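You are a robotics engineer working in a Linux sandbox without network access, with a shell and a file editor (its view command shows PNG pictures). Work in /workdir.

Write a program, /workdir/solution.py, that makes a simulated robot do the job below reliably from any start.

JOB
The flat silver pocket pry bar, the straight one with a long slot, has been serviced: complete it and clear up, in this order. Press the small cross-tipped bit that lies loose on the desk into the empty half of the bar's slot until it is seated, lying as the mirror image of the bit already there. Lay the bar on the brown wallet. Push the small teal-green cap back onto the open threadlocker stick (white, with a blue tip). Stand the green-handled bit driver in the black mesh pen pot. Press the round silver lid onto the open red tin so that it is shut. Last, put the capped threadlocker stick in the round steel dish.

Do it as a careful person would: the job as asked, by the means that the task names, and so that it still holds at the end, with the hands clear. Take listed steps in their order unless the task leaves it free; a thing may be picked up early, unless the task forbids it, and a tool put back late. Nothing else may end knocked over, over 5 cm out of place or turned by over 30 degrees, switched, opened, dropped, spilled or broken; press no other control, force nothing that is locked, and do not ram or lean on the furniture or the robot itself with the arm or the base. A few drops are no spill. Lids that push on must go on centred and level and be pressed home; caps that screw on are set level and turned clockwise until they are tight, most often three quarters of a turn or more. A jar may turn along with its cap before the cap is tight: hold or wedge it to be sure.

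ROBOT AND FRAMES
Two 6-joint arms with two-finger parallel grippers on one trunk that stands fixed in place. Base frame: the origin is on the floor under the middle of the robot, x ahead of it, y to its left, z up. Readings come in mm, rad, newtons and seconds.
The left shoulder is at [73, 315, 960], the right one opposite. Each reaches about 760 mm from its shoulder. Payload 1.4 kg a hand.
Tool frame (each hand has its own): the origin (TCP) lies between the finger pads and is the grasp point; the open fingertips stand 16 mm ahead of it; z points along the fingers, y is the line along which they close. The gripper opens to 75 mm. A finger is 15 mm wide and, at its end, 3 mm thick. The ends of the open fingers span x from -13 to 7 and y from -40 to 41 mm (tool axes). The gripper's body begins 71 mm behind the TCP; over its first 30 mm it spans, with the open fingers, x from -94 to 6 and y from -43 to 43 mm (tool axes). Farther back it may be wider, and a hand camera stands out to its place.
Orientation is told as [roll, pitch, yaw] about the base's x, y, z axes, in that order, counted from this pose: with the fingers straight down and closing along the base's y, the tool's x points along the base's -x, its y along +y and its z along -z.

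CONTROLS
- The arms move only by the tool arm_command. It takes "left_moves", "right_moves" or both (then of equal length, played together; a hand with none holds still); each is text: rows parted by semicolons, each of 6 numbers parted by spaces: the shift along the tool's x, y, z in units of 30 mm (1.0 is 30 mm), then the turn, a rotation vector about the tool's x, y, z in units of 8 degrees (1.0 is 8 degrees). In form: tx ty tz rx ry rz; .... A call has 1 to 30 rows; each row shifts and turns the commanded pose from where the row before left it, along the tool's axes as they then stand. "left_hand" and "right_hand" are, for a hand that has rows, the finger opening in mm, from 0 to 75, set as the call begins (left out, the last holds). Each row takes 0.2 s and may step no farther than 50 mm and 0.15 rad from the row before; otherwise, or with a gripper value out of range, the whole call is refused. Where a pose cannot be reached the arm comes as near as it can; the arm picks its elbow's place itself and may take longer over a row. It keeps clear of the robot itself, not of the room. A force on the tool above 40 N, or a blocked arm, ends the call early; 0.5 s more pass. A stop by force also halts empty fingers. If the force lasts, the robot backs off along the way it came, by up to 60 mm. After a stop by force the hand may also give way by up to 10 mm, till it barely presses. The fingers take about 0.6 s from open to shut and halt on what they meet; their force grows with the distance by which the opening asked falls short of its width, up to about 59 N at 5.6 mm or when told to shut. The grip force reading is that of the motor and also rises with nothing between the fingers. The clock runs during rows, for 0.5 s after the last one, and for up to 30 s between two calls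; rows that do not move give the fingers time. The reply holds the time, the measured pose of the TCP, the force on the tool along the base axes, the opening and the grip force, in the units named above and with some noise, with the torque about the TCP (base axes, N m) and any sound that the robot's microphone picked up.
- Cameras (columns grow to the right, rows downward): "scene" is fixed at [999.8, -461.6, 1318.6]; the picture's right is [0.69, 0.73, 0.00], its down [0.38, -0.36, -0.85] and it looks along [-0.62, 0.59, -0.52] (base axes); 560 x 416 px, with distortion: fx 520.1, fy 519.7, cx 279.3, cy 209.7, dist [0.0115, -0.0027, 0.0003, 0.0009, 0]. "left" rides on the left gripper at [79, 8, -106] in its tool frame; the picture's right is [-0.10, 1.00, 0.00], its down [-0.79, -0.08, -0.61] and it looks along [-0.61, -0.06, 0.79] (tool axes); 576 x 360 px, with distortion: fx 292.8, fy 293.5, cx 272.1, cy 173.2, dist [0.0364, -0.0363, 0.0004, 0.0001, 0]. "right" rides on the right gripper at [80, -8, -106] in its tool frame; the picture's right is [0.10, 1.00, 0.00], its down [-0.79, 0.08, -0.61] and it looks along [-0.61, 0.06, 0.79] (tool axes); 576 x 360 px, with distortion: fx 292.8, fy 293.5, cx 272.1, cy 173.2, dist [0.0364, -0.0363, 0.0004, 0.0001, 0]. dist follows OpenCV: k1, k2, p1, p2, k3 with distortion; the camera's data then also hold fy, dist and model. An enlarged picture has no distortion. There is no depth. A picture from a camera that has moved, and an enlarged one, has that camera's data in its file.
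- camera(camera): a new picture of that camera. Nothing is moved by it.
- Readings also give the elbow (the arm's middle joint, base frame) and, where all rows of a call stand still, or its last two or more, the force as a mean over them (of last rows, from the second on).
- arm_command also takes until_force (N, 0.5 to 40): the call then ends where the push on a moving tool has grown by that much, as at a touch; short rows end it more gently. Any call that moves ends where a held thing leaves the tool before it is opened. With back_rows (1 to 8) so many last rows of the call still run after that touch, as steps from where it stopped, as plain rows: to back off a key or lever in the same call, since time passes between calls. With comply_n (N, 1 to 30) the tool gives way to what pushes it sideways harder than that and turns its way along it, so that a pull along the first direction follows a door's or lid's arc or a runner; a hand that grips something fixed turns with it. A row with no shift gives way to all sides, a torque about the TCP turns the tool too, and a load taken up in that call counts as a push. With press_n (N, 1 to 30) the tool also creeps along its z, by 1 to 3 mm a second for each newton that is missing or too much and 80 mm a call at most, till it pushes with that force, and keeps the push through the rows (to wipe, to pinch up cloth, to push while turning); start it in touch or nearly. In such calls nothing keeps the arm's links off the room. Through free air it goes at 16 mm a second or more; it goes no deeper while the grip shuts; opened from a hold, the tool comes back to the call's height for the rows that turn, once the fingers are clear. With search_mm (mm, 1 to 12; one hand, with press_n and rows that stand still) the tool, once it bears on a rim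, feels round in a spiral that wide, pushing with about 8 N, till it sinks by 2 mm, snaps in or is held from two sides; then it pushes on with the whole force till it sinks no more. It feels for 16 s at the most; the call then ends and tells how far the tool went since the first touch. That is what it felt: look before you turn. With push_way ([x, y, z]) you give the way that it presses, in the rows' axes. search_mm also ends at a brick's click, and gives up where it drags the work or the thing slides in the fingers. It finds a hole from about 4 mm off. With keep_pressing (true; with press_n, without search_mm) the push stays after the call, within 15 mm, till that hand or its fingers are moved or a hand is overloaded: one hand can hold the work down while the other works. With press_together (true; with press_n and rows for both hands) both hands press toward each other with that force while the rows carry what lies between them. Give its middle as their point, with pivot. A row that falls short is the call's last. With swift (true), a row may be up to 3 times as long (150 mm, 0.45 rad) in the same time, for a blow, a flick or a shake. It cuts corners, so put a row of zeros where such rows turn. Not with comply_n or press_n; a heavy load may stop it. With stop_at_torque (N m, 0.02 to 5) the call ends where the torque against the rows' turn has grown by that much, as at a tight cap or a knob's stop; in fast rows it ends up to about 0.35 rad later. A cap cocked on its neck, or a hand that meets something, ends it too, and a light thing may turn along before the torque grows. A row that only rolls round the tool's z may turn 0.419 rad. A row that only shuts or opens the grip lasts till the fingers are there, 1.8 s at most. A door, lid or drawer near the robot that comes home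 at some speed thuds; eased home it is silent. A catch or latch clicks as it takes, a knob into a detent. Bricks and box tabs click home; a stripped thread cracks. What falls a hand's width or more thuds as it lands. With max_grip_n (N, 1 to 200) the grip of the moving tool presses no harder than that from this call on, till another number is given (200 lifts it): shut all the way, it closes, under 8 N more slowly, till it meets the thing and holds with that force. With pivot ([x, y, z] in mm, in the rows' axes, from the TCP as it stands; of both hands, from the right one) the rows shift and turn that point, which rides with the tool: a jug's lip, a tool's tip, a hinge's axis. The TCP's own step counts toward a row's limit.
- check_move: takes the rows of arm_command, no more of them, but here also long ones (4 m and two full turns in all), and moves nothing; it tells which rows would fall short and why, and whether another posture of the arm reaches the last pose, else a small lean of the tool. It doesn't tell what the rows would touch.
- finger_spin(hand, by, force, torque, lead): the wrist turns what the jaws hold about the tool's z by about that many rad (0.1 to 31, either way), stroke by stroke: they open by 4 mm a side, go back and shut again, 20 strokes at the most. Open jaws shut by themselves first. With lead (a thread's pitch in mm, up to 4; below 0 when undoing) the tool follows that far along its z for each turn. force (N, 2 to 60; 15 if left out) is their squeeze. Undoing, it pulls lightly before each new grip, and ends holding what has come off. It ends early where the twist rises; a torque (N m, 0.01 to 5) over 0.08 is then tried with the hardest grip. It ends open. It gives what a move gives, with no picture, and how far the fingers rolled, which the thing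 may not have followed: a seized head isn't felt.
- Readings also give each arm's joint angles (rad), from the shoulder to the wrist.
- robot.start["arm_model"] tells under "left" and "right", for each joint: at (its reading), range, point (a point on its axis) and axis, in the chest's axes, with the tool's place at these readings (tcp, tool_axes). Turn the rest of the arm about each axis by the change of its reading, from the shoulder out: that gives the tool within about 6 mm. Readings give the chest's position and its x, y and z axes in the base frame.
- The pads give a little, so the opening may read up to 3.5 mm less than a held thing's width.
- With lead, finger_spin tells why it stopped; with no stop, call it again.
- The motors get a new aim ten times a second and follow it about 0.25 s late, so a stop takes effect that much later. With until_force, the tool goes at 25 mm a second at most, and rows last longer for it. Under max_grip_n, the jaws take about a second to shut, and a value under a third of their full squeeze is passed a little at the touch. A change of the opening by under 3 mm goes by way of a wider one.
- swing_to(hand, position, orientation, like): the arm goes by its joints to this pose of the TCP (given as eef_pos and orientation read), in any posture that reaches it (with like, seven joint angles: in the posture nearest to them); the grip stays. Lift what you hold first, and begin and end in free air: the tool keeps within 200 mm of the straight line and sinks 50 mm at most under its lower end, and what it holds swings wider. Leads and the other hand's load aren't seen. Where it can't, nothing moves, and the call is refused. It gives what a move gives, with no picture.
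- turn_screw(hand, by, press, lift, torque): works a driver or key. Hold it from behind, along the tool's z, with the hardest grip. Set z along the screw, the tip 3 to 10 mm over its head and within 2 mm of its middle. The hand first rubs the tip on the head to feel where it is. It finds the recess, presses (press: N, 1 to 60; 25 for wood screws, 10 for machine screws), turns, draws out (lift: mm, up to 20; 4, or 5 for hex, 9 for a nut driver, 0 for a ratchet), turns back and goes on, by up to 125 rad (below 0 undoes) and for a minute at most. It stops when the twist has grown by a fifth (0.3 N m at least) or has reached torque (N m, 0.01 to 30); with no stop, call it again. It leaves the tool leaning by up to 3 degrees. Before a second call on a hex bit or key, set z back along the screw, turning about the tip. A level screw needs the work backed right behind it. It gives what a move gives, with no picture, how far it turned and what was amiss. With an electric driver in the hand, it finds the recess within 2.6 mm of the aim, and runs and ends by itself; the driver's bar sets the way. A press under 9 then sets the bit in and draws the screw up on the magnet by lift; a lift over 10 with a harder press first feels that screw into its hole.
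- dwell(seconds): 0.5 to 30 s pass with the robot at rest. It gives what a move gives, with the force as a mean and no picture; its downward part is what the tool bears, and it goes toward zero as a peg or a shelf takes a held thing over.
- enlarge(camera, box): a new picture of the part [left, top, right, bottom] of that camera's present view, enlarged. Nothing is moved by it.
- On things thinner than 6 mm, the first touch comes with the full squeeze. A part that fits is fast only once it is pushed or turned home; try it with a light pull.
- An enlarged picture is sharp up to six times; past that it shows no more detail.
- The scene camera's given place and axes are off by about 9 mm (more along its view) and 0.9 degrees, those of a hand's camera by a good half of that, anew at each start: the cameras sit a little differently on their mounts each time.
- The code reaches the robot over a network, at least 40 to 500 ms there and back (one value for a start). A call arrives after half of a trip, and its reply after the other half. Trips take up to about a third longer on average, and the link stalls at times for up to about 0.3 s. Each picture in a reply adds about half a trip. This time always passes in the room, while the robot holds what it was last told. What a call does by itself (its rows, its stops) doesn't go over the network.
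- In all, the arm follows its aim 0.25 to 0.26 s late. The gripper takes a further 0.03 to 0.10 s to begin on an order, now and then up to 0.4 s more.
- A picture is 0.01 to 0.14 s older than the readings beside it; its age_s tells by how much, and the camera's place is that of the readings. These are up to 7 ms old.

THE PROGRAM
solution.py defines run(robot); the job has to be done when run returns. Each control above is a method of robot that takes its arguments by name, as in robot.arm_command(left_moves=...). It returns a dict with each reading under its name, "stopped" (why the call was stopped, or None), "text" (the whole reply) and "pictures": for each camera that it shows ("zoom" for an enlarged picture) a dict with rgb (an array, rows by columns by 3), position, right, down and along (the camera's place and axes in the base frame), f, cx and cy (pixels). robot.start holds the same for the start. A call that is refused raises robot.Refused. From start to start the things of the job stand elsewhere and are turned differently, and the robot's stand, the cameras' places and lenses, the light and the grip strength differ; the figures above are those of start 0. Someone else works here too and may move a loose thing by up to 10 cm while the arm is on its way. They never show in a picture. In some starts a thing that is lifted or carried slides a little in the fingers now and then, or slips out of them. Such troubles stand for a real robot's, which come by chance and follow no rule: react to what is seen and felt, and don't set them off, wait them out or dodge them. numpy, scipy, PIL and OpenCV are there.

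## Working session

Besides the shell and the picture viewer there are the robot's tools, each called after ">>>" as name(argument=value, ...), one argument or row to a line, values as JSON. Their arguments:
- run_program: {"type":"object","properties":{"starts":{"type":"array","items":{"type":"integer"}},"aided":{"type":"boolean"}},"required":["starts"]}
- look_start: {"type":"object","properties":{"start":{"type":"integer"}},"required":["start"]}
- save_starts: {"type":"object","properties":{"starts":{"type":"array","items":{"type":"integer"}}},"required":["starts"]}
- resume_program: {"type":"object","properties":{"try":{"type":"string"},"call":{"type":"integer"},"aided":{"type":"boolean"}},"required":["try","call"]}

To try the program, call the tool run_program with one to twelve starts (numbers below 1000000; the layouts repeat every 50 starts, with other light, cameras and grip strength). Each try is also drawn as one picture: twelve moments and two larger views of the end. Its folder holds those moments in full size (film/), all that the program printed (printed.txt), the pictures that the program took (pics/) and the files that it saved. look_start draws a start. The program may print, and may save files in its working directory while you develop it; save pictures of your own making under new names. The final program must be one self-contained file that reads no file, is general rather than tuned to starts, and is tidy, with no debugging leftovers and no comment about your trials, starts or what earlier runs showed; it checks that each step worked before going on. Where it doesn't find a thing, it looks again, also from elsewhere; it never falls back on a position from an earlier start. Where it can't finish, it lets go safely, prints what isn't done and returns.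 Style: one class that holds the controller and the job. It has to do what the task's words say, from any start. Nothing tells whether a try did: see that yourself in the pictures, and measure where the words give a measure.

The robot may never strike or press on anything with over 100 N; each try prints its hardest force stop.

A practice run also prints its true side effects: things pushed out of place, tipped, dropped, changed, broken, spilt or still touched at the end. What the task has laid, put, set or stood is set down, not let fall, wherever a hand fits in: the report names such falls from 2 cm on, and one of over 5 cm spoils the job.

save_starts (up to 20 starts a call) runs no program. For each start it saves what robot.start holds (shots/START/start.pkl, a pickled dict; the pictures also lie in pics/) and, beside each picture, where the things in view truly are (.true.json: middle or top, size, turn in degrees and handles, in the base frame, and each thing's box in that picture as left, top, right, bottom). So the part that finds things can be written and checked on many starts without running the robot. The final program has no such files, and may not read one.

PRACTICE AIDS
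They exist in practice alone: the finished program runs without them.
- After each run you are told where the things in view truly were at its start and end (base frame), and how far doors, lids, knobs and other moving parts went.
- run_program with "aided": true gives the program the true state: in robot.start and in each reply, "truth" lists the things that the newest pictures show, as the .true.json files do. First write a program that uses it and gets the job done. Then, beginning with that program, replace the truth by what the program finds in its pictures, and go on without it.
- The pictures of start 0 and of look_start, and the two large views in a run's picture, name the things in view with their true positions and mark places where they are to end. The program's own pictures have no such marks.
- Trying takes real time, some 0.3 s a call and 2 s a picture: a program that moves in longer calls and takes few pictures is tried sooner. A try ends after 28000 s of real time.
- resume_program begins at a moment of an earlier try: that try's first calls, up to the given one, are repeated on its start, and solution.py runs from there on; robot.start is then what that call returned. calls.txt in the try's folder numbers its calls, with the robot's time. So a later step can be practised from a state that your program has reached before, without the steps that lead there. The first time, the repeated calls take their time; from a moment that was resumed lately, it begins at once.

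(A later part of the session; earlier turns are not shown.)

```bash
cd /workdir; cat dev/src/45_find.py dev/src/50_move.py
```

```text
    # ------------------------------------------------------------ searching

    def chart(self, views, cue, height):
        """One cue of all these views, laid out on the level plane at this height over the desk."""
        total, weights = 0, 0.2
        for view in views:
            back = inverse(self.eye(view))
            plane = np.c_[back[:3, :2] * CELL, carry(back, np.r_[CORNER, DESK + height])[0]]
            warp = np.vstack([view.f * plane[:2] + np.outer(view.centre, plane[2]), plane[2]])

            def laid(image):
                return cv2.warpPerspective(image, warp, CELLS, flags=cv2.INTER_LINEAR | cv2.WARP_INVERSE_MAP)

            layer = edge_field(laid(view.tones[..., 1]), 1.5) if cue == "edge" else laid(view.cues[cue])
            depth = np.add.outer(np.float32(plane[2, 1] * np.arange(CELLS[1]) + plane[2, 2]),
                                 np.float32(plane[2, 0] * np.arange(CELLS[0])))
            weight = laid(view.free) * ramp(depth, 800, 350) * (depth > 0)
            total, weights = total + weight * np.array(cv2.split(layer)), weights + weight
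        return (total / weights) ** (2 if cue == "busy" else 1)

    def sightings(self, name, views):
        """Poses at which a thing may rest on the desk, each with its score, the likeliest first."""
        marks = (MARKS | LATER_MARKS)[name]
        charts = [self.chart(views, cue, corners[0, 2]) for cue, corners in marks]
        yaws = np.arange(0, *TURNS.get(name, [1])) * DEG
        scores = np.zeros((len(yaws), *CELLS[::-1]), np.float32)
        for score, yaw in zip(scores, yaws):
            for chart, (cue, corners) in zip(charts, marks):
                answer = sum(map(correlate, chart, cv2.split(stencil(cue, corners, yaw))))
                score += np.minimum(answer, 0.8) / len(charts)
        reach = np.minimum(*(norm(PLACES - arm.points[0, :2]) for arm in self.arm.values()))
        best = scores.max(0) * (reach < 830)
        while best.max() > 0.2:
            cell = np.unravel_index(best.argmax(), best.shape)
            pose = frame([*PLACES[cell], DESK], spin(yaws[scores[:, *cell].argmax()] * Z))
            if self.clearance(pose[None], np.zeros((1, 3)), [name, "desk"])[0] > 6:
                yield best[cell], pose
            best[norm(PLACES - PLACES[cell]) < SHAPES[name].half[0] + 8] = 0

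    def calibrate(self, views):
        """Learn the arms' errors from how the coloured things shift from view to view.

        One kind of landmark may be mistaken, so each in turn is left to the last.
        """
        marks = []
        for name in LANDMARKS:
            for view in views:
                score, pose = next(self.sightings(name, [view]), (0, None))
                if score > 0.35 and self.outline(name, view, self.state, pose)[2] > 0.5:
                    point = MARKS[name][0][1][0] * Z
                    pixel = project(view, carry(inverse(self.eye(view)) @ pose, point))[0]
                    marks.append((score, name, view, pose, point, pixel))
        start, best = self.belief(), (-1, None)
        for last in LANDMARKS:
            self.accept(start)
            support = 0
            for _, name, view, pose, point, pixel in sorted(marks, key=lambda mark: (mark[1] == last, -mark[0])):
                if name not in self.anchor:
                    self.believe(name, pose, LOST)
                fit = self.pin(name, view, point, pixel, LANDMARKS[name])
                if fit.surprise < 14:
                    self.accept(fit)
                    support += 14 - fit.surprise
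            best = max(best, (support, self.belief()), key=FIRST)
        self.accept(best[1])
        self.anchor.clear()
    # ------------------------------------------------------------ moving

    def call(self, control, **arguments):
        reply = getattr(self.robot, control)(**arguments)
        self.readings.update(reply)
        for hand, arm in self.arm.items():
            motors = self.solve(hand, self.read_pose(hand))[0]
            arm.motors, arm.lag = motors, np.clip(arm.lag + arm.motors - motors, -PLAY, PLAY)
        self.snapped |= any(word in str(reply.get("heard")) for word in ("snap", "click"))
        return reply

    def play(self, hand, path, **options):
        """Command these joint angles one after the other, in rows that are short enough."""
        arm, rows = self.arm[hand], []
        arm.parked = False
        for goal in np.clip(path + arm.bias, *(arm.limits + [0.01, -0.01]).T):
            start = self.solve(hand, arm.aim)[0]
            way = change_from(arm.aim, self.forward(hand, goal))
            count = int(max(norm(way[:3]) / 42, norm(way[3:]) / 0.13)) + 1
            for pose in self.forward(hand, np.linspace(start, goal, count + 1)[1:]):
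                step = change_from(np.eye(4), inverse(arm.aim) @ pose) / ROW_UNITS
                rows.append(" ".join(f"{value:.5f}" for value in step))
                arm.aim = pose
        for first in range(0, len(rows), 30):
            moves = {hand + "_moves": ";".join(rows[first:first + 30])}
            try:
                reply = self.call("arm_command", **moves, **options)
                stopped = reply["stopped"] or "robot's body" in reply["text"] and "too near the trunk"
            except self.robot.Refused as refusal:
                stopped = refusal
            if stopped:
                self.halt(hand)
                raise Setback(f"the {hand} arm was stopped: {stopped}")

    def sent(self, hand):
        """The joint angles that were last asked for."""
        return self.solve(hand, self.arm[hand].aim)[0] - self.arm[hand].bias

    def lean_on(self, hand, change):
        """Joints are drawn aside by their load; every command leads them by a bias against it."""
        self.arm[hand].bias = np.clip(self.arm[hand].bias + change, -2 * DEG, 2 * DEG)

    def halt(self, hand):
        """After a call that ended early, both arms are commanded to where they are."""
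        for either, arm in self.arm.items():
            arm.aim = self.read_pose(either)
        with suppress(self.robot.Refused):
            self.call("swing_to", hand=hand, position=list(self.readings[hand + "_eef_pos"]),
                      orientation=list(self.readings[hand + "_orientation"]),
                      like=list(self.readings[hand + "_joint angles"]))

    def follow(self, hand, route, pace):
        """Go along a route of joint angles, easing in and out, and lead the joints' friction."""
        route = np.vstack([self.joints(hand), route])
        poses = self.forward(hand, route)
        legs = change_from(poses[:-1], poses[1:])
        lengths = [norm(legs[:, :3]), 300 * norm(legs[:, 3:]), 350 * abs(np.diff(route[:, 2]))]
        way = np.r_[0, np.cumsum(np.max(lengths, 0) + 1e-6)]
        count = int(way[-1] / pace) + 3
        marks = np.cumsum(np.minimum(np.minimum(np.arange(1, count + 1), np.arange(count, 0, -1)), 2.5))
        path = np.transpose([np.interp(marks / marks[-1] * way[-1], way, angles) for angles in route.T])
        lead, path = np.zeros(6), np.vstack([route[0], path])
        for row, step in zip(path[1:], np.diff(path, axis=0)):
            lead = np.clip(lead + 4 * step, -SLIDING, SLIDING)
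            row += lead
        swaying = path[-1, 2] < STRETCHED and way[-1] > 60
        self.play(hand, [*path[1:], *[path[-1]] * (9 if swaying else 1)])
        short = route[-1] - self.joints(hand)
        if abs(short).max() > 6 * DEG:
            self.halt(hand)
            raise Setback(f"the {hand} arm did not get where it was sent")
        self.lean_on(hand, 0.7 * (short - np.clip(short, -SLIDING * 0.8, SLIDING * 0.8)))

    def slide(self, hand, pose, pace=12):
        """Move the tool in a straight line."""
        start = self.tool(hand)
        poses = nudged(start, np.linspace(0, 1, 7)[1:, None] * change_from(start, pose))
        self.follow(hand, self.joints_for(hand, poses)[0], pace)

    def travel(self, hand, pose):
        """Move the tool by its joints, lifted as far as needed to pass over everything."""
        start, goal = self.joints(hand), self.joints_for(hand, pose)[0]
        best = -np.inf, None
        for lift in np.arange(0, 41, 5) * DEG:
            ends = [np.r_[q[0], max(q[1] - lift, self.arm[hand].limits[1, 0] + 0.05), q[2:]]
                    for q in (start, goal)]
            route = np.vstack([np.linspace(start, ends[0], 5)[1:], np.linspace(*ends, 25)[1:],
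                               np.linspace(ends[1], goal, 5)[1:]])
            poses = self.tool(hand, route)
            gaps = self.clearance(poses, self.body(hand))
            away = np.minimum(*(norm(poses[:, :3, 3] - end[:3, 3]) for end in (self.tool(hand), pose)))
            spare = np.min(gaps - np.minimum(0.3 * away, 25))
            best = max(best, (min(spare, 0), route), key=FIRST)
            if spare >= 0:
                break
        self.follow(hand, best[1], 30 if self.held(hand) else 38)

    def correction(self, hand, pose, within):
        """The step of as few joints as possible toward a pose, and how far off the tool is.

        Joints stick and then jump, so each one that moves adds an error of its own.
        """
        joints = self.joints(hand)
        slopes = self.jacobian(hand, joints, FINGERTIP) / within[:, None]
        miss = slopes @ (self.joints_for(hand, pose)[0] - joints)
        best = np.inf, None
        for used in np.transpose(combinations(*[[False, True]] * 6))[1:]:
            step = np.zeros(6)
            step[used] = np.linalg.lstsq(slopes[:, used], miss, rcond=1e-3)[0]
            expected = np.sum((miss - slopes @ step) ** 2) + np.sum((slopes * JUMP * used) ** 2)
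            best = min(best, (expected, step), key=FIRST)
        return best[1], norm(miss)

    def settle(self, hand, pose, across, height=1.5):
        """Jog the joints until the fingertips are within these distances of a pose."""
        arm, within = self.arm[hand], np.r_[across, across, height, np.full(3, 2.5 * DEG)]
        if self.correction(hand, pose, within)[1] < 1:
            return False
        if norm(change_from(self.tool(hand), pose)[:3]) > 6:
            self.slide(hand, pose, 8)
        for _ in range(6):
            step, miss = self.correction(hand, pose, within)
            if miss < 1:
                break
            before, sense = self.joints(hand), np.sign(step)
            goal, way = before + step, ((step > 0).astype(int), range(6))
            jog = goal + sense * arm.jog[way]
            self.play(hand, [jog, goal + sense * SLIDING * np.clip(abs(step) / STICKING, 0, 1), goal, goal])
            short = np.clip(goal - self.joints(hand), -0.5 * DEG, 0.5 * DEG)
            arm.jog[way] = np.clip(arm.jog[way] + 0.25 * short * sense, SLIDING / 2, 2 * STICKING)
            self.lean_on(hand, short * np.where(sense, 0.25, 1.2))
        return True

    def sunk(self, hand, pose):
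        """How far the fingertips are below those of a pose."""
        return (carry(pose, FINGERTIP) - carry(self.tool(hand), FINGERTIP))[0, 2]

    def relax(self, hand):
        """Take the load off the arm: command it to where it is."""
        self.play(hand, np.linspace(self.sent(hand), self.joints(hand), 4)[1:])

    def descend(self, hand, pose, beyond):
        """Come straight down through a pose, by this much at most; whether something stopped it."""
        if self.sunk(hand, pose) < -6:
            self.slide(hand, raised(pose, 1), 5)
        while (sunk := self.sunk(hand, pose)) < beyond - 1:
            goal = raised(pose, -min(sunk + 4, beyond + 1))
            step = self.correction(hand, goal, np.r_[1, 1, 0.5, np.full(3, 2 * DEG)])[0]
            goal, sense = self.joints(hand) + step, np.sign(step)
            self.play(hand, [goal - step / 2 + sense * STICKING, goal + sense * SLIDING, goal + sense * SLIDING])
            if self.snapped or self.sunk(hand, pose) < sunk + 0.7:
                return True
        return False

    def press(self, hand, pose, newtons):
        """Push straight down on what the hand touches, harder and harder, until it snaps home."""
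        for force in np.arange(4, newtons + 1, 4):
            sunk = self.sunk(hand, pose)
            if self.snapped or sunk > 4 + force / 4:
                break
            goal = self.joints_for(hand, raised(pose, -sunk - 1))[0]
            give = -self.jacobian(hand, goal, FINGERTIP)[2] / STIFFNESS
            self.play(hand, np.linspace(self.sent(hand), goal + give * force, 3)[[1, 2, 2]])
        self.relax(hand)

    def grip(self, hand, width, **options):
        self.arm[hand].opening = width
        self.play(hand, [self.sent(hand)], **{hand + "_hand": float(width)}, **options)

    # ------------------------------------------------------------ planning

    def held(self, hand):
        return [name for name, holder in self.holder.items() if holder == hand]

    def body(self, hand):
        """Points on the hand and on what it holds."""
        return np.vstack([hand_points(self.width(hand))]
                         + [carry(self.in_parent(name), hull_points(SHAPES[name])) for name in self.held(hand)])

    def clearance(self, poses, points, ignore=()):
        """The least distance from points that ride with each pose to the trunk, the desk and what rests there."""
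        spots = carry(poses, points)
        gap = np.maximum(spots[..., 0] - TRUNK_FRONT, spots[..., 2] - TRUNK_TOP).min(1)
        if "desk" not in ignore:
            gap = np.minimum(gap, spots[..., 2].min(1) - DESK)
        for name in set(self.anchor) - set(self.holder) - set(ignore):
            form = SHAPES[name]
            local = carry(inverse(self.pose(name)), spots)
            outside = abs(local - form.middle) - form.half
            beside = norm(np.maximum(outside[..., :2], 0)) + np.minimum(outside[..., :2].max(-1), 0)
            if form.radius:
                beside = norm(local[..., :2]) - form.radius
            if name in WALLS:
                beside = np.maximum(beside, -beside - WALLS[name])
            distance = np.hypot(np.maximum(beside, 0), np.maximum(outside[..., 2], 0))
            gap = np.minimum(gap, (distance + np.minimum(np.maximum(beside, outside[..., 2]), 0)).min(1))
        return gap

    def rate(self, hand, poses, points, ignore=(), rise=15):
        """What it costs to come down to each pose: high near a limit or a thing, else about 0."""
        cost = np.full(len(poses), np.inf)
        room = self.solve(hand, poses @ inverse(self.tool(hand)) @ self.read_pose(hand))[1]
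        near = np.flatnonzero(room > -0.15)
        if len(near):
            room = np.minimum(*(self.joints_for(hand, raised(poses[near], z), 2)[1] for z in (0, rise)))
            near, room = near[room > 0.02], room[room > 0.02]
        if len(near):
            gap = np.minimum.reduce(
                [self.clearance(raised(poses[near], z), points, (*ignore, "desk")) for z in (0, rise / 2)]
                + [self.clearance(poses[near], HOUSING)])
            cost[near] = np.where(gap > 2, (0.11 / room) ** 2 + 12 / np.maximum(gap, 2), np.inf)
        return cost
```

```bash
cd /workdir; cat dev/src/60_look.py dev/src/80_job.py
```

```text
    # ------------------------------------------------------------ looking

    def picture(self, hand, name=None, camera=None, whole=False):
        """A view, as a rule from the hand's own camera: all of it, or enlarged on a thing."""
        camera = camera or hand
        if name is None:
            return self.as_view(hand, camera, self.call("camera", camera=camera)["pictures"][camera])
        lens = self.lens[camera]
        here = SimpleNamespace(hand=hand, camera=camera, joints=self.joints(hand), width=self.width(hand))
        seen, slopes = self.seen_pose(name, here, self.state)
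        form = self.shape_of(name, here)
        points = carry(seen, form.points if whole else form.focus)
        margin = 6 + 2 * np.sqrt(np.trace((slopes @ self.cover @ slopes.T)[:2, :2]))
        pixels = np.vstack([project(lens, points + [side, side, 0]) for side in (-margin, margin)])
        low, high = np.clip([pixels.min(0), pixels.max(0)], 0, lens.size)
        size = lens.size * np.clip(((high - low) / lens.size).max(), 1 / 6, 1)
        low = np.clip((low + high - size) / 2, 0, lens.size - size)
        box = [round(value) for value in np.r_[low, low + size]]
        return self.as_view(hand, camera, self.call("enlarge", camera=camera, box=box)["pictures"]["zoom"])

    @staticmethod
    def merit(fit, share=0.0):
        """How good a fit is; 0 if it does not convince, or covers less than this share of the outline."""
        if fit and fit.share > share and fit.score > 0.42 - 0.12 * fit.held and fit.quality > 0.3 and fit.surprise < 30:
            return fit.score + fit.quality
        return 0

    def track(self, name, view):
        """Fit a thing to a view, and take the result if it convinces."""
        fit = self.match(name, view)
        if self.merit(fit, 0.45):
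            self.accept(fit)
        return self.merit(fit, 0.45) > 0

    def measure(self, hand, name, camera=None):
        """Measure a thing in an enlarged picture; if it fits badly, it may have shifted."""
        view, before = self.picture(hand, name, camera), self.belief()
        fit = self.match(name, view)
        if self.merit(fit) < 1.35:
            self.doubt(name, 3 * SLID if name in self.holder else SHIFTED)
            shifted = self.match(name, view)
            if self.merit(shifted) > max(self.merit(fit) + 0.1, SHAPES[name].sure):
                fit = shifted
        self.accept(fit if self.merit(fit) else before)
        return self.merit(fit) > 0

    def look(self, hand, name, camera=None):
        """Measure a thing that has to be about where it is believed to be."""
        if not self.measure(hand, name, camera):
            if name not in self.holder:
                self.forget(name)
            raise Setback(f"the {name} is not where it was")

    def watch(self, hand, *names):
        """Measure things that are close together from the scene camera, as far as it shows them."""
        view = self.picture(hand, names[0], "scene")
        return all([self.track(name, view) for name in names])

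    def lift(self, hand):
        """Raise a hand by its shoulder until it is above all that may stand on the desk."""
        route = self.joints(hand) - np.outer(np.arange(0, 0.5, 0.02), np.eye(6)[1])
        route = route[route[:, 1] > self.arm[hand].limits[1, 0]]
        low = np.sum(carry(self.tool(hand, route), self.body(hand))[..., 2].min(1) < HIGH)
        if low:
            self.follow(hand, route[:low + 1][-1:], 25)

    def park(self, hand):
        """Lift a hand and swing it out to its own side."""
        arm = self.arm[hand]
        if not arm.parked:
            swing = arm.at[0] + arm.axes[0, 2] * (0.6 * arm.side - heading(arm.tool[:3, 3] - arm.points[0]))
            self.lift(hand)
            self.travel(hand, self.tool(hand, np.r_[swing, arm.at[1] - 0.2, arm.at[2:]]))
            arm.parked = True

    def use(self, hand):
        self.park(HANDS[hand == "left"])

    def overlook(self, place, aside=0.0):
        """Bring the better placed camera to look down on a place, past what its hand holds."""
        best = np.inf, None, None
        for hand, arm in self.arm.items():
            target = np.r_[place[:2], DESK]
            gazes = np.array([[-0.45, 0.38, 0.81], [-0.45, -0.38, 0.81]] if self.held(hand) else [[-0.37, 0, 0.93]])
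            yaw, tilt, far, gaze = combinations(np.arange(-90, 91, 15) * DEG, np.arange(-20, 51, 5) * DEG,
                                                [1, 1.15, 1.3, 1.5], range(len(gazes)))
            axes = pointing(heading(target - arm.points[0]) + yaw, tilt)[:, :3, :3]
            camera = target - 290 * far[:, None] * (axes @ gazes[gaze, :, None])[..., 0]
            poses = frame(camera - axes @ arm.mount[:3, 3], axes)
            cost = self.rate(hand, poses, self.body(hand), rise=0) + abs(yaw - aside) + 2 * abs(tilt) + 2 * far
            cost += norm(target - arm.points[0]) / 400 + 0.2 * arm.parked
            cost[carry(poses, self.body(hand))[..., 2].min(1) < HIGH] = np.inf
            best = min(best, (cost.min(), hand, poses[cost.argmin()]), key=FIRST)
        _, hand, pose = best
        if hand is None:
            raise Setback("a place on the desk is out of sight")
        self.use(hand)
        self.lift(hand)
        self.travel(hand, pose)
        return hand

    def survey(self, swing=0.0):
        """Pictures of the whole desk, from the hands that are empty."""
        views = []
        for hand in (hand for hand in HANDS if not self.held(hand)):
            self.use(hand)
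            self.lift(hand)
            for posture in SURVEY[hand]:
                self.follow(hand, [posture + swing * np.eye(6)[0]], 38)
                if self.width(hand) > 70:
                    self.track("fingers", self.picture(hand, "fingers"))
                if self.width(hand) > 1:
                    self.grip(hand, 0)
                views.append(self.picture(hand))
        return views

    def confirm(self, name, pose):
        """Check a sighting from close by, if in doubt from other sides too, and which way round it lies."""
        for aside in (0.0, 0.9, -0.9):
            hand = self.overlook(pose[:3, 3], aside)
            self.believe(name, pose)
            view, fits = self.picture(hand, name, whole=True), []
            for turn in (0, np.pi) if name in ("bar", "bit", "driver") else (0,):
                self.believe(name, pose @ turned(Z, turn))
                fits.append(self.match(name, view))
            merit, fit = max(((self.merit(fit, 0.4), fit) for fit in fits), key=FIRST)
            if merit > SHAPES[name].sure:
                self.accept(fit)
                return True
            del self.anchor[name]
            if not merit:
                break
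        return False

    def outlooks(self, name):
        """Ever wider sets of views in which to search for a thing."""
        if name in self.last_seen:
            yield [self.picture(self.overlook(self.last_seen[name], aside)) for aside in (-0.8, 0.8)]
        for swing in (0.0, 0.25, -0.25):
            yield self.survey(swing)

    def search(self, name, outlooks):
        for views in outlooks:
            if any(self.confirm(name, pose) for _, pose in islice(self.sightings(name, views), 3)):
                return True
        return False

    def need(self, *names):
        for name in names:
            if name not in self.anchor and not self.search(name, self.outlooks(name)):
                raise Setback(f"the {name} is nowhere to be seen")

    def find_all(self):
        """Survey the desk. The bar, the bit and whatever is in doubt are checked from close by."""
        for hand in HANDS:
            self.lift(hand)
        views = self.survey()
        self.calibrate(views)
        for name in MARKS:
            for _, pose in islice(self.sightings(name, views), name not in ("bar", "bit")):
                self.believe(name, pose)
                if sum(self.track(name, view) for view in views) < 2:
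                    self.forget(name)
        for name in MARKS:
            if name in self.anchor:
                self.doubt(name, SHIFTED / 2)
            else:
                self.search(name, [views])
        for name in ("wallet", "tin", "dish", "pot"):
            if name in self.anchor:
                self.watch("left", name)
    # ------------------------------------------------------------ the job

    def seat_bit(self):
        self.join("bit")

    def lay_bar(self):
        hand, goal = self.bring("bar")
        self.set_down("bar", self.tool_for("bar", goal), 40)
        self.look(hand, "bar")
        self.look(hand, "wallet")
        if norm(self.offset("bar") - 18 * Z) > 25:
            raise Setback("the bar does not lie on the wallet")

    def cap_stick(self):
        self.join("cap")
        self.believe("capped stick", self.pose("stick"), LYING / 2)
        self.forget("stick")

    def stand_driver(self):
        """The hand's own camera loses sight of the pot, so the scene camera keeps an eye on it."""
        hand = self.hold("driver")
        self.look(self.overlook(self.pose("pot")[:3, 3]), "pot")
        watched = self.measure(hand, "pot", "scene")
        goal = self.hover("driver")
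        if watched:
            self.look(hand, "pot", "scene")
            self.measure(hand, "driver", "scene")
        self.set_down("driver", self.tool_for("driver", goal), 50)
        self.check_inside(hand, "driver", "green")

    def shut_tin(self):
        self.join("lid")

    def put_stick(self):
        hand, goal = self.bring("capped stick")
        self.set_down("capped stick", self.tool_for("capped stick", goal), 55)
        self.check_inside(hand, "capped stick", "teal")

    def check_inside(self, hand, name, colour):
        """A thing's colour has to show in its home, or else the thing must be nowhere outside."""
        home, shown = HOMES[name], 0
        self.forget(name)
        self.park(hand)
        if self.measure(hand, home, "scene"):
            view = self.picture(hand, camera="scene")
            room = carry(inverse(self.eye(view)) @ self.pose(home), lathe(*((SHAPES[home].radius, z) for z in (25, 110))))
            mask = cv2.fillConvexPoly(np.zeros_like(view.free), cv2.convexHull(np.int32(project(view, room))), 1)
            shown = np.sum(mask * view.cues[colour]) * (room[:, 2].mean() / view.f) ** 2
        if shown < 120 and self.search(name, islice(self.outlooks(name), 2)):
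            raise Setback(f"the {name} is not in the {home}")

    def recover(self):
        """After a setback: notice what has slipped out, and get the hands out of the way."""
        for hand in HANDS:
            for name in self.held(hand):
                if not self.spans(hand, name):
                    self.forget(name)
            if not self.arm[hand].parked:
                self.lift(hand)

    def attempt(self, step):
        self.snapped = False
        for _ in range(7):
            try:
                step()
                return True
            except Setback as setback:
                print(setback)
                with suppress(Setback):
                    self.recover()
        return False

    def work(self):
        steps = {"press the bit into the bar": self.seat_bit, "lay the bar on the wallet": self.lay_bar,
                 "cap the stick": self.cap_stick, "stand the driver in the pot": self.stand_driver,
                 "shut the tin": self.shut_tin, "put the stick in the dish": self.put_stick}
        self.find_all()
        for words, step in list(steps.items()):
            if not self.attempt(step):
                break
            del steps[words]
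        for name in list(self.holder):
            with suppress(Setback):
                self.put_down(name, self.taken_at[name])
        for hand in HANDS:
            with suppress(Setback):
                self.park(hand)
        print("Not done: " + "; ".join(steps) if steps else "All done.")


def run(robot):
    Job(robot).work()
```

```bash
cd /workdir; cat dev/src/70_handle.py
```

```text
    # ------------------------------------------------------------ handling

    @staticmethod
    def grasps(name):
        """Tool poses in a thing's frame by which it can be picked up, and their costs."""
        grip = GRIPS[name]
        yaws = AROUND if SHAPES[name].radius else [np.pi, 0]
        yaw, spot, tilt, lean = combinations(yaws, range(len(grip.spots)), grip.tilts, grip.leans)
        spot = np.array(grip.spots, float)[spot]
        poses = pointing(yaw, tilt * DEG, lean * DEG)
        poses[:, :3, 3] = spot[:, :3] - poses[:, :3, :3] @ (FINGERTIP - grip.depth * Z)
        tips = np.vstack([finger(side, grip.opening)[0][:4] for side in (-1, 1)])
        poses[:, 2, 3] += np.maximum(grip.floor - carry(poses, tips)[..., 2].min(1), 0)
        return poses, spot[:, 3] + (tilt ** 2 + 16 * lean ** 2) / grip.ease ** 2

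    def taking(self, name, pose):
        """For each hand and grasp, the cost of taking a thing up from this pose or of leaving it there.

        An arm wavers most along its reach, so the fingers had better close across it.
        """
        grip, ignore = GRIPS[name], [name, HOMES.get(name)] if pose[2, 3] > DESK + 2 else [name]
        grasps, costs = self.grasps(name)
        poses, play = pose @ grasps, grip.opening - grip.width
        return np.array([costs + self.rate(hand, poses, hand_points(grip.opening), ignore)
                         + 20 / play * abs(np.cos(heading(poses[:, :3, 1]) - heading(pose[:3, 3] - arm.points[0])))
                         for hand, arm in self.arm.items()])

    def plan(self, name):
        """What to pick up so as to bring a thing home, with which hand and grasp, and the halt at
        which to leave it: the thing, or its home, may first have to be set in a handier place."""
        home, grasps, start = HOMES[name], self.grasps(name)[0], self.belief()
        goals, goal_costs = self.goals(name)
        kinds, leans = len(grasps) // (len(AROUND) if SHAPES[name].radius else 1), len(GRIPS[name].leans)

        @cache
        def placing(hand, kind, _home_pose):
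            squared = grasps[kind * leans + leans // 2]
            return np.min(goal_costs + self.rate_goals(HANDS[hand], name, squared, goals)) * (1 + (name in JOINS))

        def homeward(limit):
            cost, best = self.taking(name, self.pose(name)), (limit, None)
            for hand, grasp in zip(*np.unravel_index(np.argsort(cost, None), cost.shape)):
                if cost[hand, grasp] >= best[0]:
                    break
                total = cost[hand, grasp] + placing(hand, grasp % kinds // leans, self.pose(home).tobytes())
                best = min(best, (total, (hand, grasp)), key=FIRST)
            return best

        least, choice = homeward(np.inf)
        best = name, choice, None
        for mover in (name, home) if home in GRIPS else (name,):
            here = self.taking(mover, self.pose(mover))
            for detour, pose in self.halts(mover):
                if detour + here.min() + 2 < least:
                    first = detour + here + self.taking(mover, pose)
                    self.believe(mover, pose)
                    second, onward = homeward(least - first.min()) if first.min() < least else (0, None)
                    self.accept(start)
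                    if onward:
                        least, best = first.min() + second, (mover, divmod(first.argmin(), first.shape[1]), pose)
                        if second < 3.5:
                            break
        mover, choice, halt = best
        if choice is None:
            self.forget(name)
            self.forget(home)
            raise Setback(f"no hand can take the {name} to the {home}")
        return mover, HANDS[choice[0]], self.grasps(mover)[0][choice[1]], halt

    def halts(self, name):
        """Free poses on the desk, between a thing and the others, and the cost of going by them."""
        start, found = self.pose(name), []
        ways = [(self.pose(other) - start)[:3, 3] * [1, 1, 0] for other in self.anchor if other not in self.holder]
        for far in (30, 70, 120, 190):
            bearings = {round(heading(way) / 0.4): way / norm(way) for way in ways if norm(way) > far}
            for bearing, turn in zip(*combinations(list(bearings), np.arange(-135, 181, 45) * DEG)):
                pose = nudged(start, np.r_[far * bearings[bearing], turn * Z])
                pose[2, 3] = DESK
                if self.clearance(pose[None], hull_points(SHAPES[name]), [name, "desk"])[0] > 25:
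                    found.append((2 + far / 200 + abs(turn) / 4, pose))
        return sorted(found, key=FIRST)

    def rate_goals(self, hand, name, grasp, goals):
        home = HOMES[name]
        load = carry(inverse(grasp), hull_points(SHAPES[name]))
        poses = self.pose(home) @ goals @ grasp
        ignore = [name] if home in WALLS else [name, home]
        return self.rate(hand, poses, np.vstack([hand_points(GRIPS[name].opening), load]), ignore, GRIPS[name].rise)

    def goals(self, name):
        """Poses in the frame of its home at which a thing may be let go, and their costs."""
        if name == "bit":
            roll = np.arange(-2, 3)
            return SEAT @ turned(X, roll * 4 * DEG, (0, 0, 3.2)), roll ** 2
        if name == "bar":
            return raised(turned(Z, AROUND), 18), 0.5 * np.sin(AROUND) ** 2
        if name == "driver":
            turn, lean, way = combinations(AROUND, [0, 12 * DEG, 22 * DEG], AROUND[::3])
            upright = turned(Z, turn) @ turned(Y, np.pi / 2) @ frame([0, 0, -11.5])
            leaning = turned(Z, way) @ frame(np.outer(-58 * np.tan(lean), X)) @ turned(Y, lean) @ turned(Z, -way)
            return raised(leaning @ raised(upright, 61), 4), lean
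        if name == "capped stick":
            turn, far, way = combinations(AROUND, [0, 18, 36], AROUND[::3])
            places = np.c_[far * np.cos(way), far * np.sin(way), np.full(len(far), 13.5)]
            return frame(places) @ turned(Z, turn), far / 50
        return raised(turned(Z, AROUND), {"cap": 55.6, "lid": 54.5}[name]), np.zeros(len(AROUND))

    def align(self, hand, pose_of, names, across, height=1.5):
        """Look and correct in turn, until a look leaves nothing to correct."""
        self.settle(hand, pose_of(), 1.5 * across, height)
        for _ in range(3):
            for name in names:
                self.look(hand, name)
            if "cap" in names and "stick" in names:
                self.watch(hand, "stick", "cap")
            if not self.settle(hand, pose_of(), across, height):
                return
        if norm(change_from(self.tool(hand), pose_of())[:2]) > 3 * across:
            raise Setback(f"the {hand} arm does not settle")

    def feel_desk(self, hand):
        """Tell the filter that the fingertips touch the desk."""
        self.visit(hand, self.joints(hand))
        tool, slopes = self.linearise(lambda states: self.tool(hand, None, states), self.state)
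        tips = carry(tool, np.vstack([finger(side, self.width(hand))[0][:4] for side in (-1, 1)]))
        tip = tips[tips[:, 2].argmin()]
        fit = self.weigh(self.state, slopes, np.r_[Z, np.cross(tip - tool[:3, 3], Z)][None],
                         DESK - tip[2:], np.array([4.0]))
        if fit.surprise < 16:
            self.accept(fit)

    def pick(self, name, hand, grasp):
        def above(height):
            return raised(self.pose(name) @ grasp, height)

        grip = GRIPS[name]
        top = max(SHAPES[name].top - carry(grasp, FINGERTIP)[0, 2], 0)
        self.use(hand)
        self.grip(hand, grip.opening)
        self.travel(hand, above(top + 40))
        self.look(hand, name)
        self.align(hand, lambda: above(top + 8), [name], min((grip.opening - grip.width) / 7, 2), 3)
        if grip.floor:
            self.align(hand, lambda: above(0), [name], 1.6, 1.6)
        else:
            self.settle(hand, above(3), 1.0)
            if self.descend(hand, above(0), 8):
                self.feel_desk(hand)
            self.relax(hand)
            self.look(hand, name)
        self.grip(hand, 0, max_grip_n=grip.force)
        if not self.spans(hand, name):
            self.grip(hand, grip.opening)
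            self.doubt(name, SHIFTED)
            raise Setback(f"the {name} was not caught")
        self.take(name, hand)
        self.slide(hand, raised(self.tool(hand), 15), 6)
        if not self.spans(hand, name):
            raise Setback(f"the {name} has slipped out")

    def take(self, name, hand):
        """From now on the thing rides with the tool, between whose fingers it has been centred."""
        pose = inverse(self.tool(hand)) @ self.pose(name)
        if not SHAPES[name].radius:
            side = np.sign(pose[1, 1])
            pose = nudged(pose, np.r_[0, 0, 0, np.cross(pose[:3, 1], side * Y)])
        middle = carry(pose, SHAPES[name].middle)[0]
        self.taken_at[name], self.holder[name] = self.pose(name), hand
        self.believe(name, nudged(pose, -middle[1] * np.eye(6)[1]), TAKEN)

    def spans(self, hand, name):
        """Whether the fingers stand as far apart as a thing is wide."""
        return -4.5 < self.width(hand) - GRIPS[name].width < 3

    def rake(self, name):
        """Draw a flat thing that lies too far off toward an arm, with the fingers as a rake."""
        form, opening = SHAPES[name], min(SHAPES[name].half[0], 55)
        yaw, tilt, far = combinations([-90 * DEG, 90 * DEG], np.arange(15, 51, 5) * DEG, [25, 40, 55])
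        starts = turned(Z, yaw) @ frame([form.half[1] + 12, 0, 2.5]) @ pointing(0.0, tilt) @ frame([-7, 0, -16])
        drawn = self.pose(name) @ frame(np.outer(-far * np.sin(yaw), Y))
        crowded = self.clearance(drawn, hull_points(form), [name, "desk"]) < 15
        costs = np.array([self.rate(hand, self.pose(name) @ starts, hand_points(opening), [name]) + tilt
                          + norm(drawn[:, :3, 3] - arm.points[0]) / 15 for hand, arm in self.arm.items()])
        costs[:, crowded] = np.inf
        if np.isfinite(costs.min()):
            side, best = divmod(costs.argmin(), len(far))
            hand = HANDS[side]
            self.use(hand)
            self.grip(hand, opening)
            self.travel(hand, raised(self.pose(name) @ starts[best], 45))
            self.look(hand, name)
            self.align(hand, lambda: raised(self.pose(name) @ starts[best], 15), [name], 2.5, 3)
            self.settle(hand, self.pose(name) @ starts[best], 3, 1.2)
            self.slide(hand, drawn[best] @ frame(-12 * np.sin(yaw[best]) * Y) @ starts[best], 5)
            self.slide(hand, raised(self.tool(hand), 30), 8)
            self.believe(name, drawn[best])
            self.look(hand, name)

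    def fetch(self, name):
        """Pick a thing up with a grasp that suits its home, if need be after setting it elsewhere."""
        for thing in {name, HOMES[name]} & {"bar", "bit"}:
            if self.taking(thing, self.pose(thing)).min() > 8:
                self.rake(thing)
        for _ in range(3):
            mover, hand, grasp, halt = self.plan(name)
            self.pick(mover, hand, grasp)
            if halt is None:
                return
            self.put_down(mover, halt)
        raise Setback(f"no grasp of the {name} suits the {HOMES[name]}")

    def hold(self, name):
        """Have a thing, and nothing else, in a hand and know how it sits there; gives the hand."""
        for other in set(self.holder) - {name}:
            self.put_down(other, self.taken_at[other])
        self.need(name, HOMES[name])
        if name not in self.holder:
            self.fetch(name)
        hand = self.holder[name]
        self.doubt(name, SLID)
        if not self.measure(hand, name):
            self.put_down(name, self.taken_at[name])
            raise Setback(f"the {name} sits badly in the hand")
        return hand

    def hover(self, name):
        """Carry a held thing above its home; gives the goal."""
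        hand, (goals, costs) = self.holder[name], self.goals(name)
        costs = costs + self.rate_goals(hand, name, inverse(self.in_parent(name)), goals)
        if np.isinf(costs.min()):
            self.put_down(name, self.taken_at[name])
            raise Setback(f"the {name} cannot be taken to the {HOMES[name]} as it is held")
        self.use(hand)
        self.travel(hand, self.tool_for(name, goals[costs.argmin()], GRIPS[name].rise))
        self.doubt(name, SLID)
        self.look(hand, name)
        return goals[costs.argmin()]

    def bring(self, name):
        """Fetch a thing, carry it above its home and measure both; gives the hand and the goal."""
        hand, goal = self.hold(name), self.hover(name)
        self.look(hand, HOMES[name])
        return hand, goal

    def tool_for(self, name, goal, height=0.0):
        """The tool's pose that holds a thing this high above its goal."""
        return raised(self.pose(HOMES[name]) @ goal @ inverse(self.in_parent(name)), height)

    def release(self, name, opening, rise):
        """Let go of a thing and take the fingers away from it."""
        hand, pose = self.holder[name], self.pose(name)
        self.relax(hand)
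        del self.holder[name]
        self.believe(name, pose, TAKEN)
        self.grip(hand, opening)
        self.slide(hand, raised(self.tool(hand), rise), 8)

    def set_down(self, name, pose, rise):
        """Lower a held thing until it is borne, with the tool about at this pose, and let go."""
        hand = self.holder[name]
        self.settle(hand, raised(pose, 5), 2, 2)
        self.descend(hand, pose, 8)
        self.release(name, GRIPS[name].opening, rise)

    def put_down(self, name, place):
        """Set a held thing down on the desk."""
        hand = self.holder[name]
        self.use(hand)
        self.travel(hand, raised(place @ inverse(self.in_parent(name)), 35))
        self.doubt(name, SLID)
        self.measure(hand, name)
        self.set_down(name, place @ inverse(self.in_parent(name)), SHAPES[name].top + 25)
        self.believe(name, place)
        self.look(hand, name)

    def push_home(self, hand, name, goal, axes):
        """Press on a thing with the shut fingertips until it snaps home; if it sits badly, rub it over."""
        joint = JOINS[name]
        for count, spot in enumerate(joint.spots):
            if count or name != "bit":
                self.grip(hand, max(self.width(hand), 40))
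                self.look(hand, HOMES[name])
                self.measure(hand, name)
            pose, seat = (frame(carry(where, spot)[0] - axes @ FINGERTIP, axes)
                          for where in (self.pose(name), self.pose(HOMES[name]) @ goal))
            self.grip(hand, 0)
            self.travel(hand, raised(pose, 12))
            self.settle(hand, raised(pose, 4), 0.9)
            self.descend(hand, pose, 8)
            if not self.snapped and norm((seat - pose)[:2, 3]) > 1.5:
                seat[2, 3] = self.tool(hand)[2, 3] - 1
                self.settle(hand, seat, 0.9, 3)
            self.press(hand, seat, joint.newtons)
            self.slide(hand, raised(self.tool(hand), 25), 8)
            if self.snapped:
                return
            self.doubt(name, PLACED)
        raise Setback(f"the {name} did not snap home")

    def join(self, name):
        """Bring a thing to its home, set it on and press it until it is heard to snap in."""
        joint = JOINS[name]
        if not self.snapped:
            hand, goal = self.bring(name)
            for height, across in zip(joint.heights, (1.2, 0.8)):
                self.align(hand, lambda: self.tool_for(name, goal, height), [name, HOMES[name]], across, 1.2)
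            pose = self.tool_for(name, goal)
            if name != "bit":
                self.descend(hand, pose, 3)
            if name == "cap":
                if not self.snapped and self.sunk(hand, pose) < -7:
                    raise Setback("the cap caught on the stick's tip")
                self.press(hand, pose, joint.newtons)
        if name in self.holder:
            self.release(name, joint.opening, joint.clear)
        if not self.snapped:
            self.believe(name, self.pose(HOMES[name]) @ raised(goal, joint.proud), PLACED)
            self.push_home(hand, name, goal, pose[:3, :3])
        self.forget(name)

    def offset(self, name):
        """Where a thing is, seen from its home."""
        return (inverse(self.pose(HOMES[name])) @ self.pose(name))[:3, 3]
```

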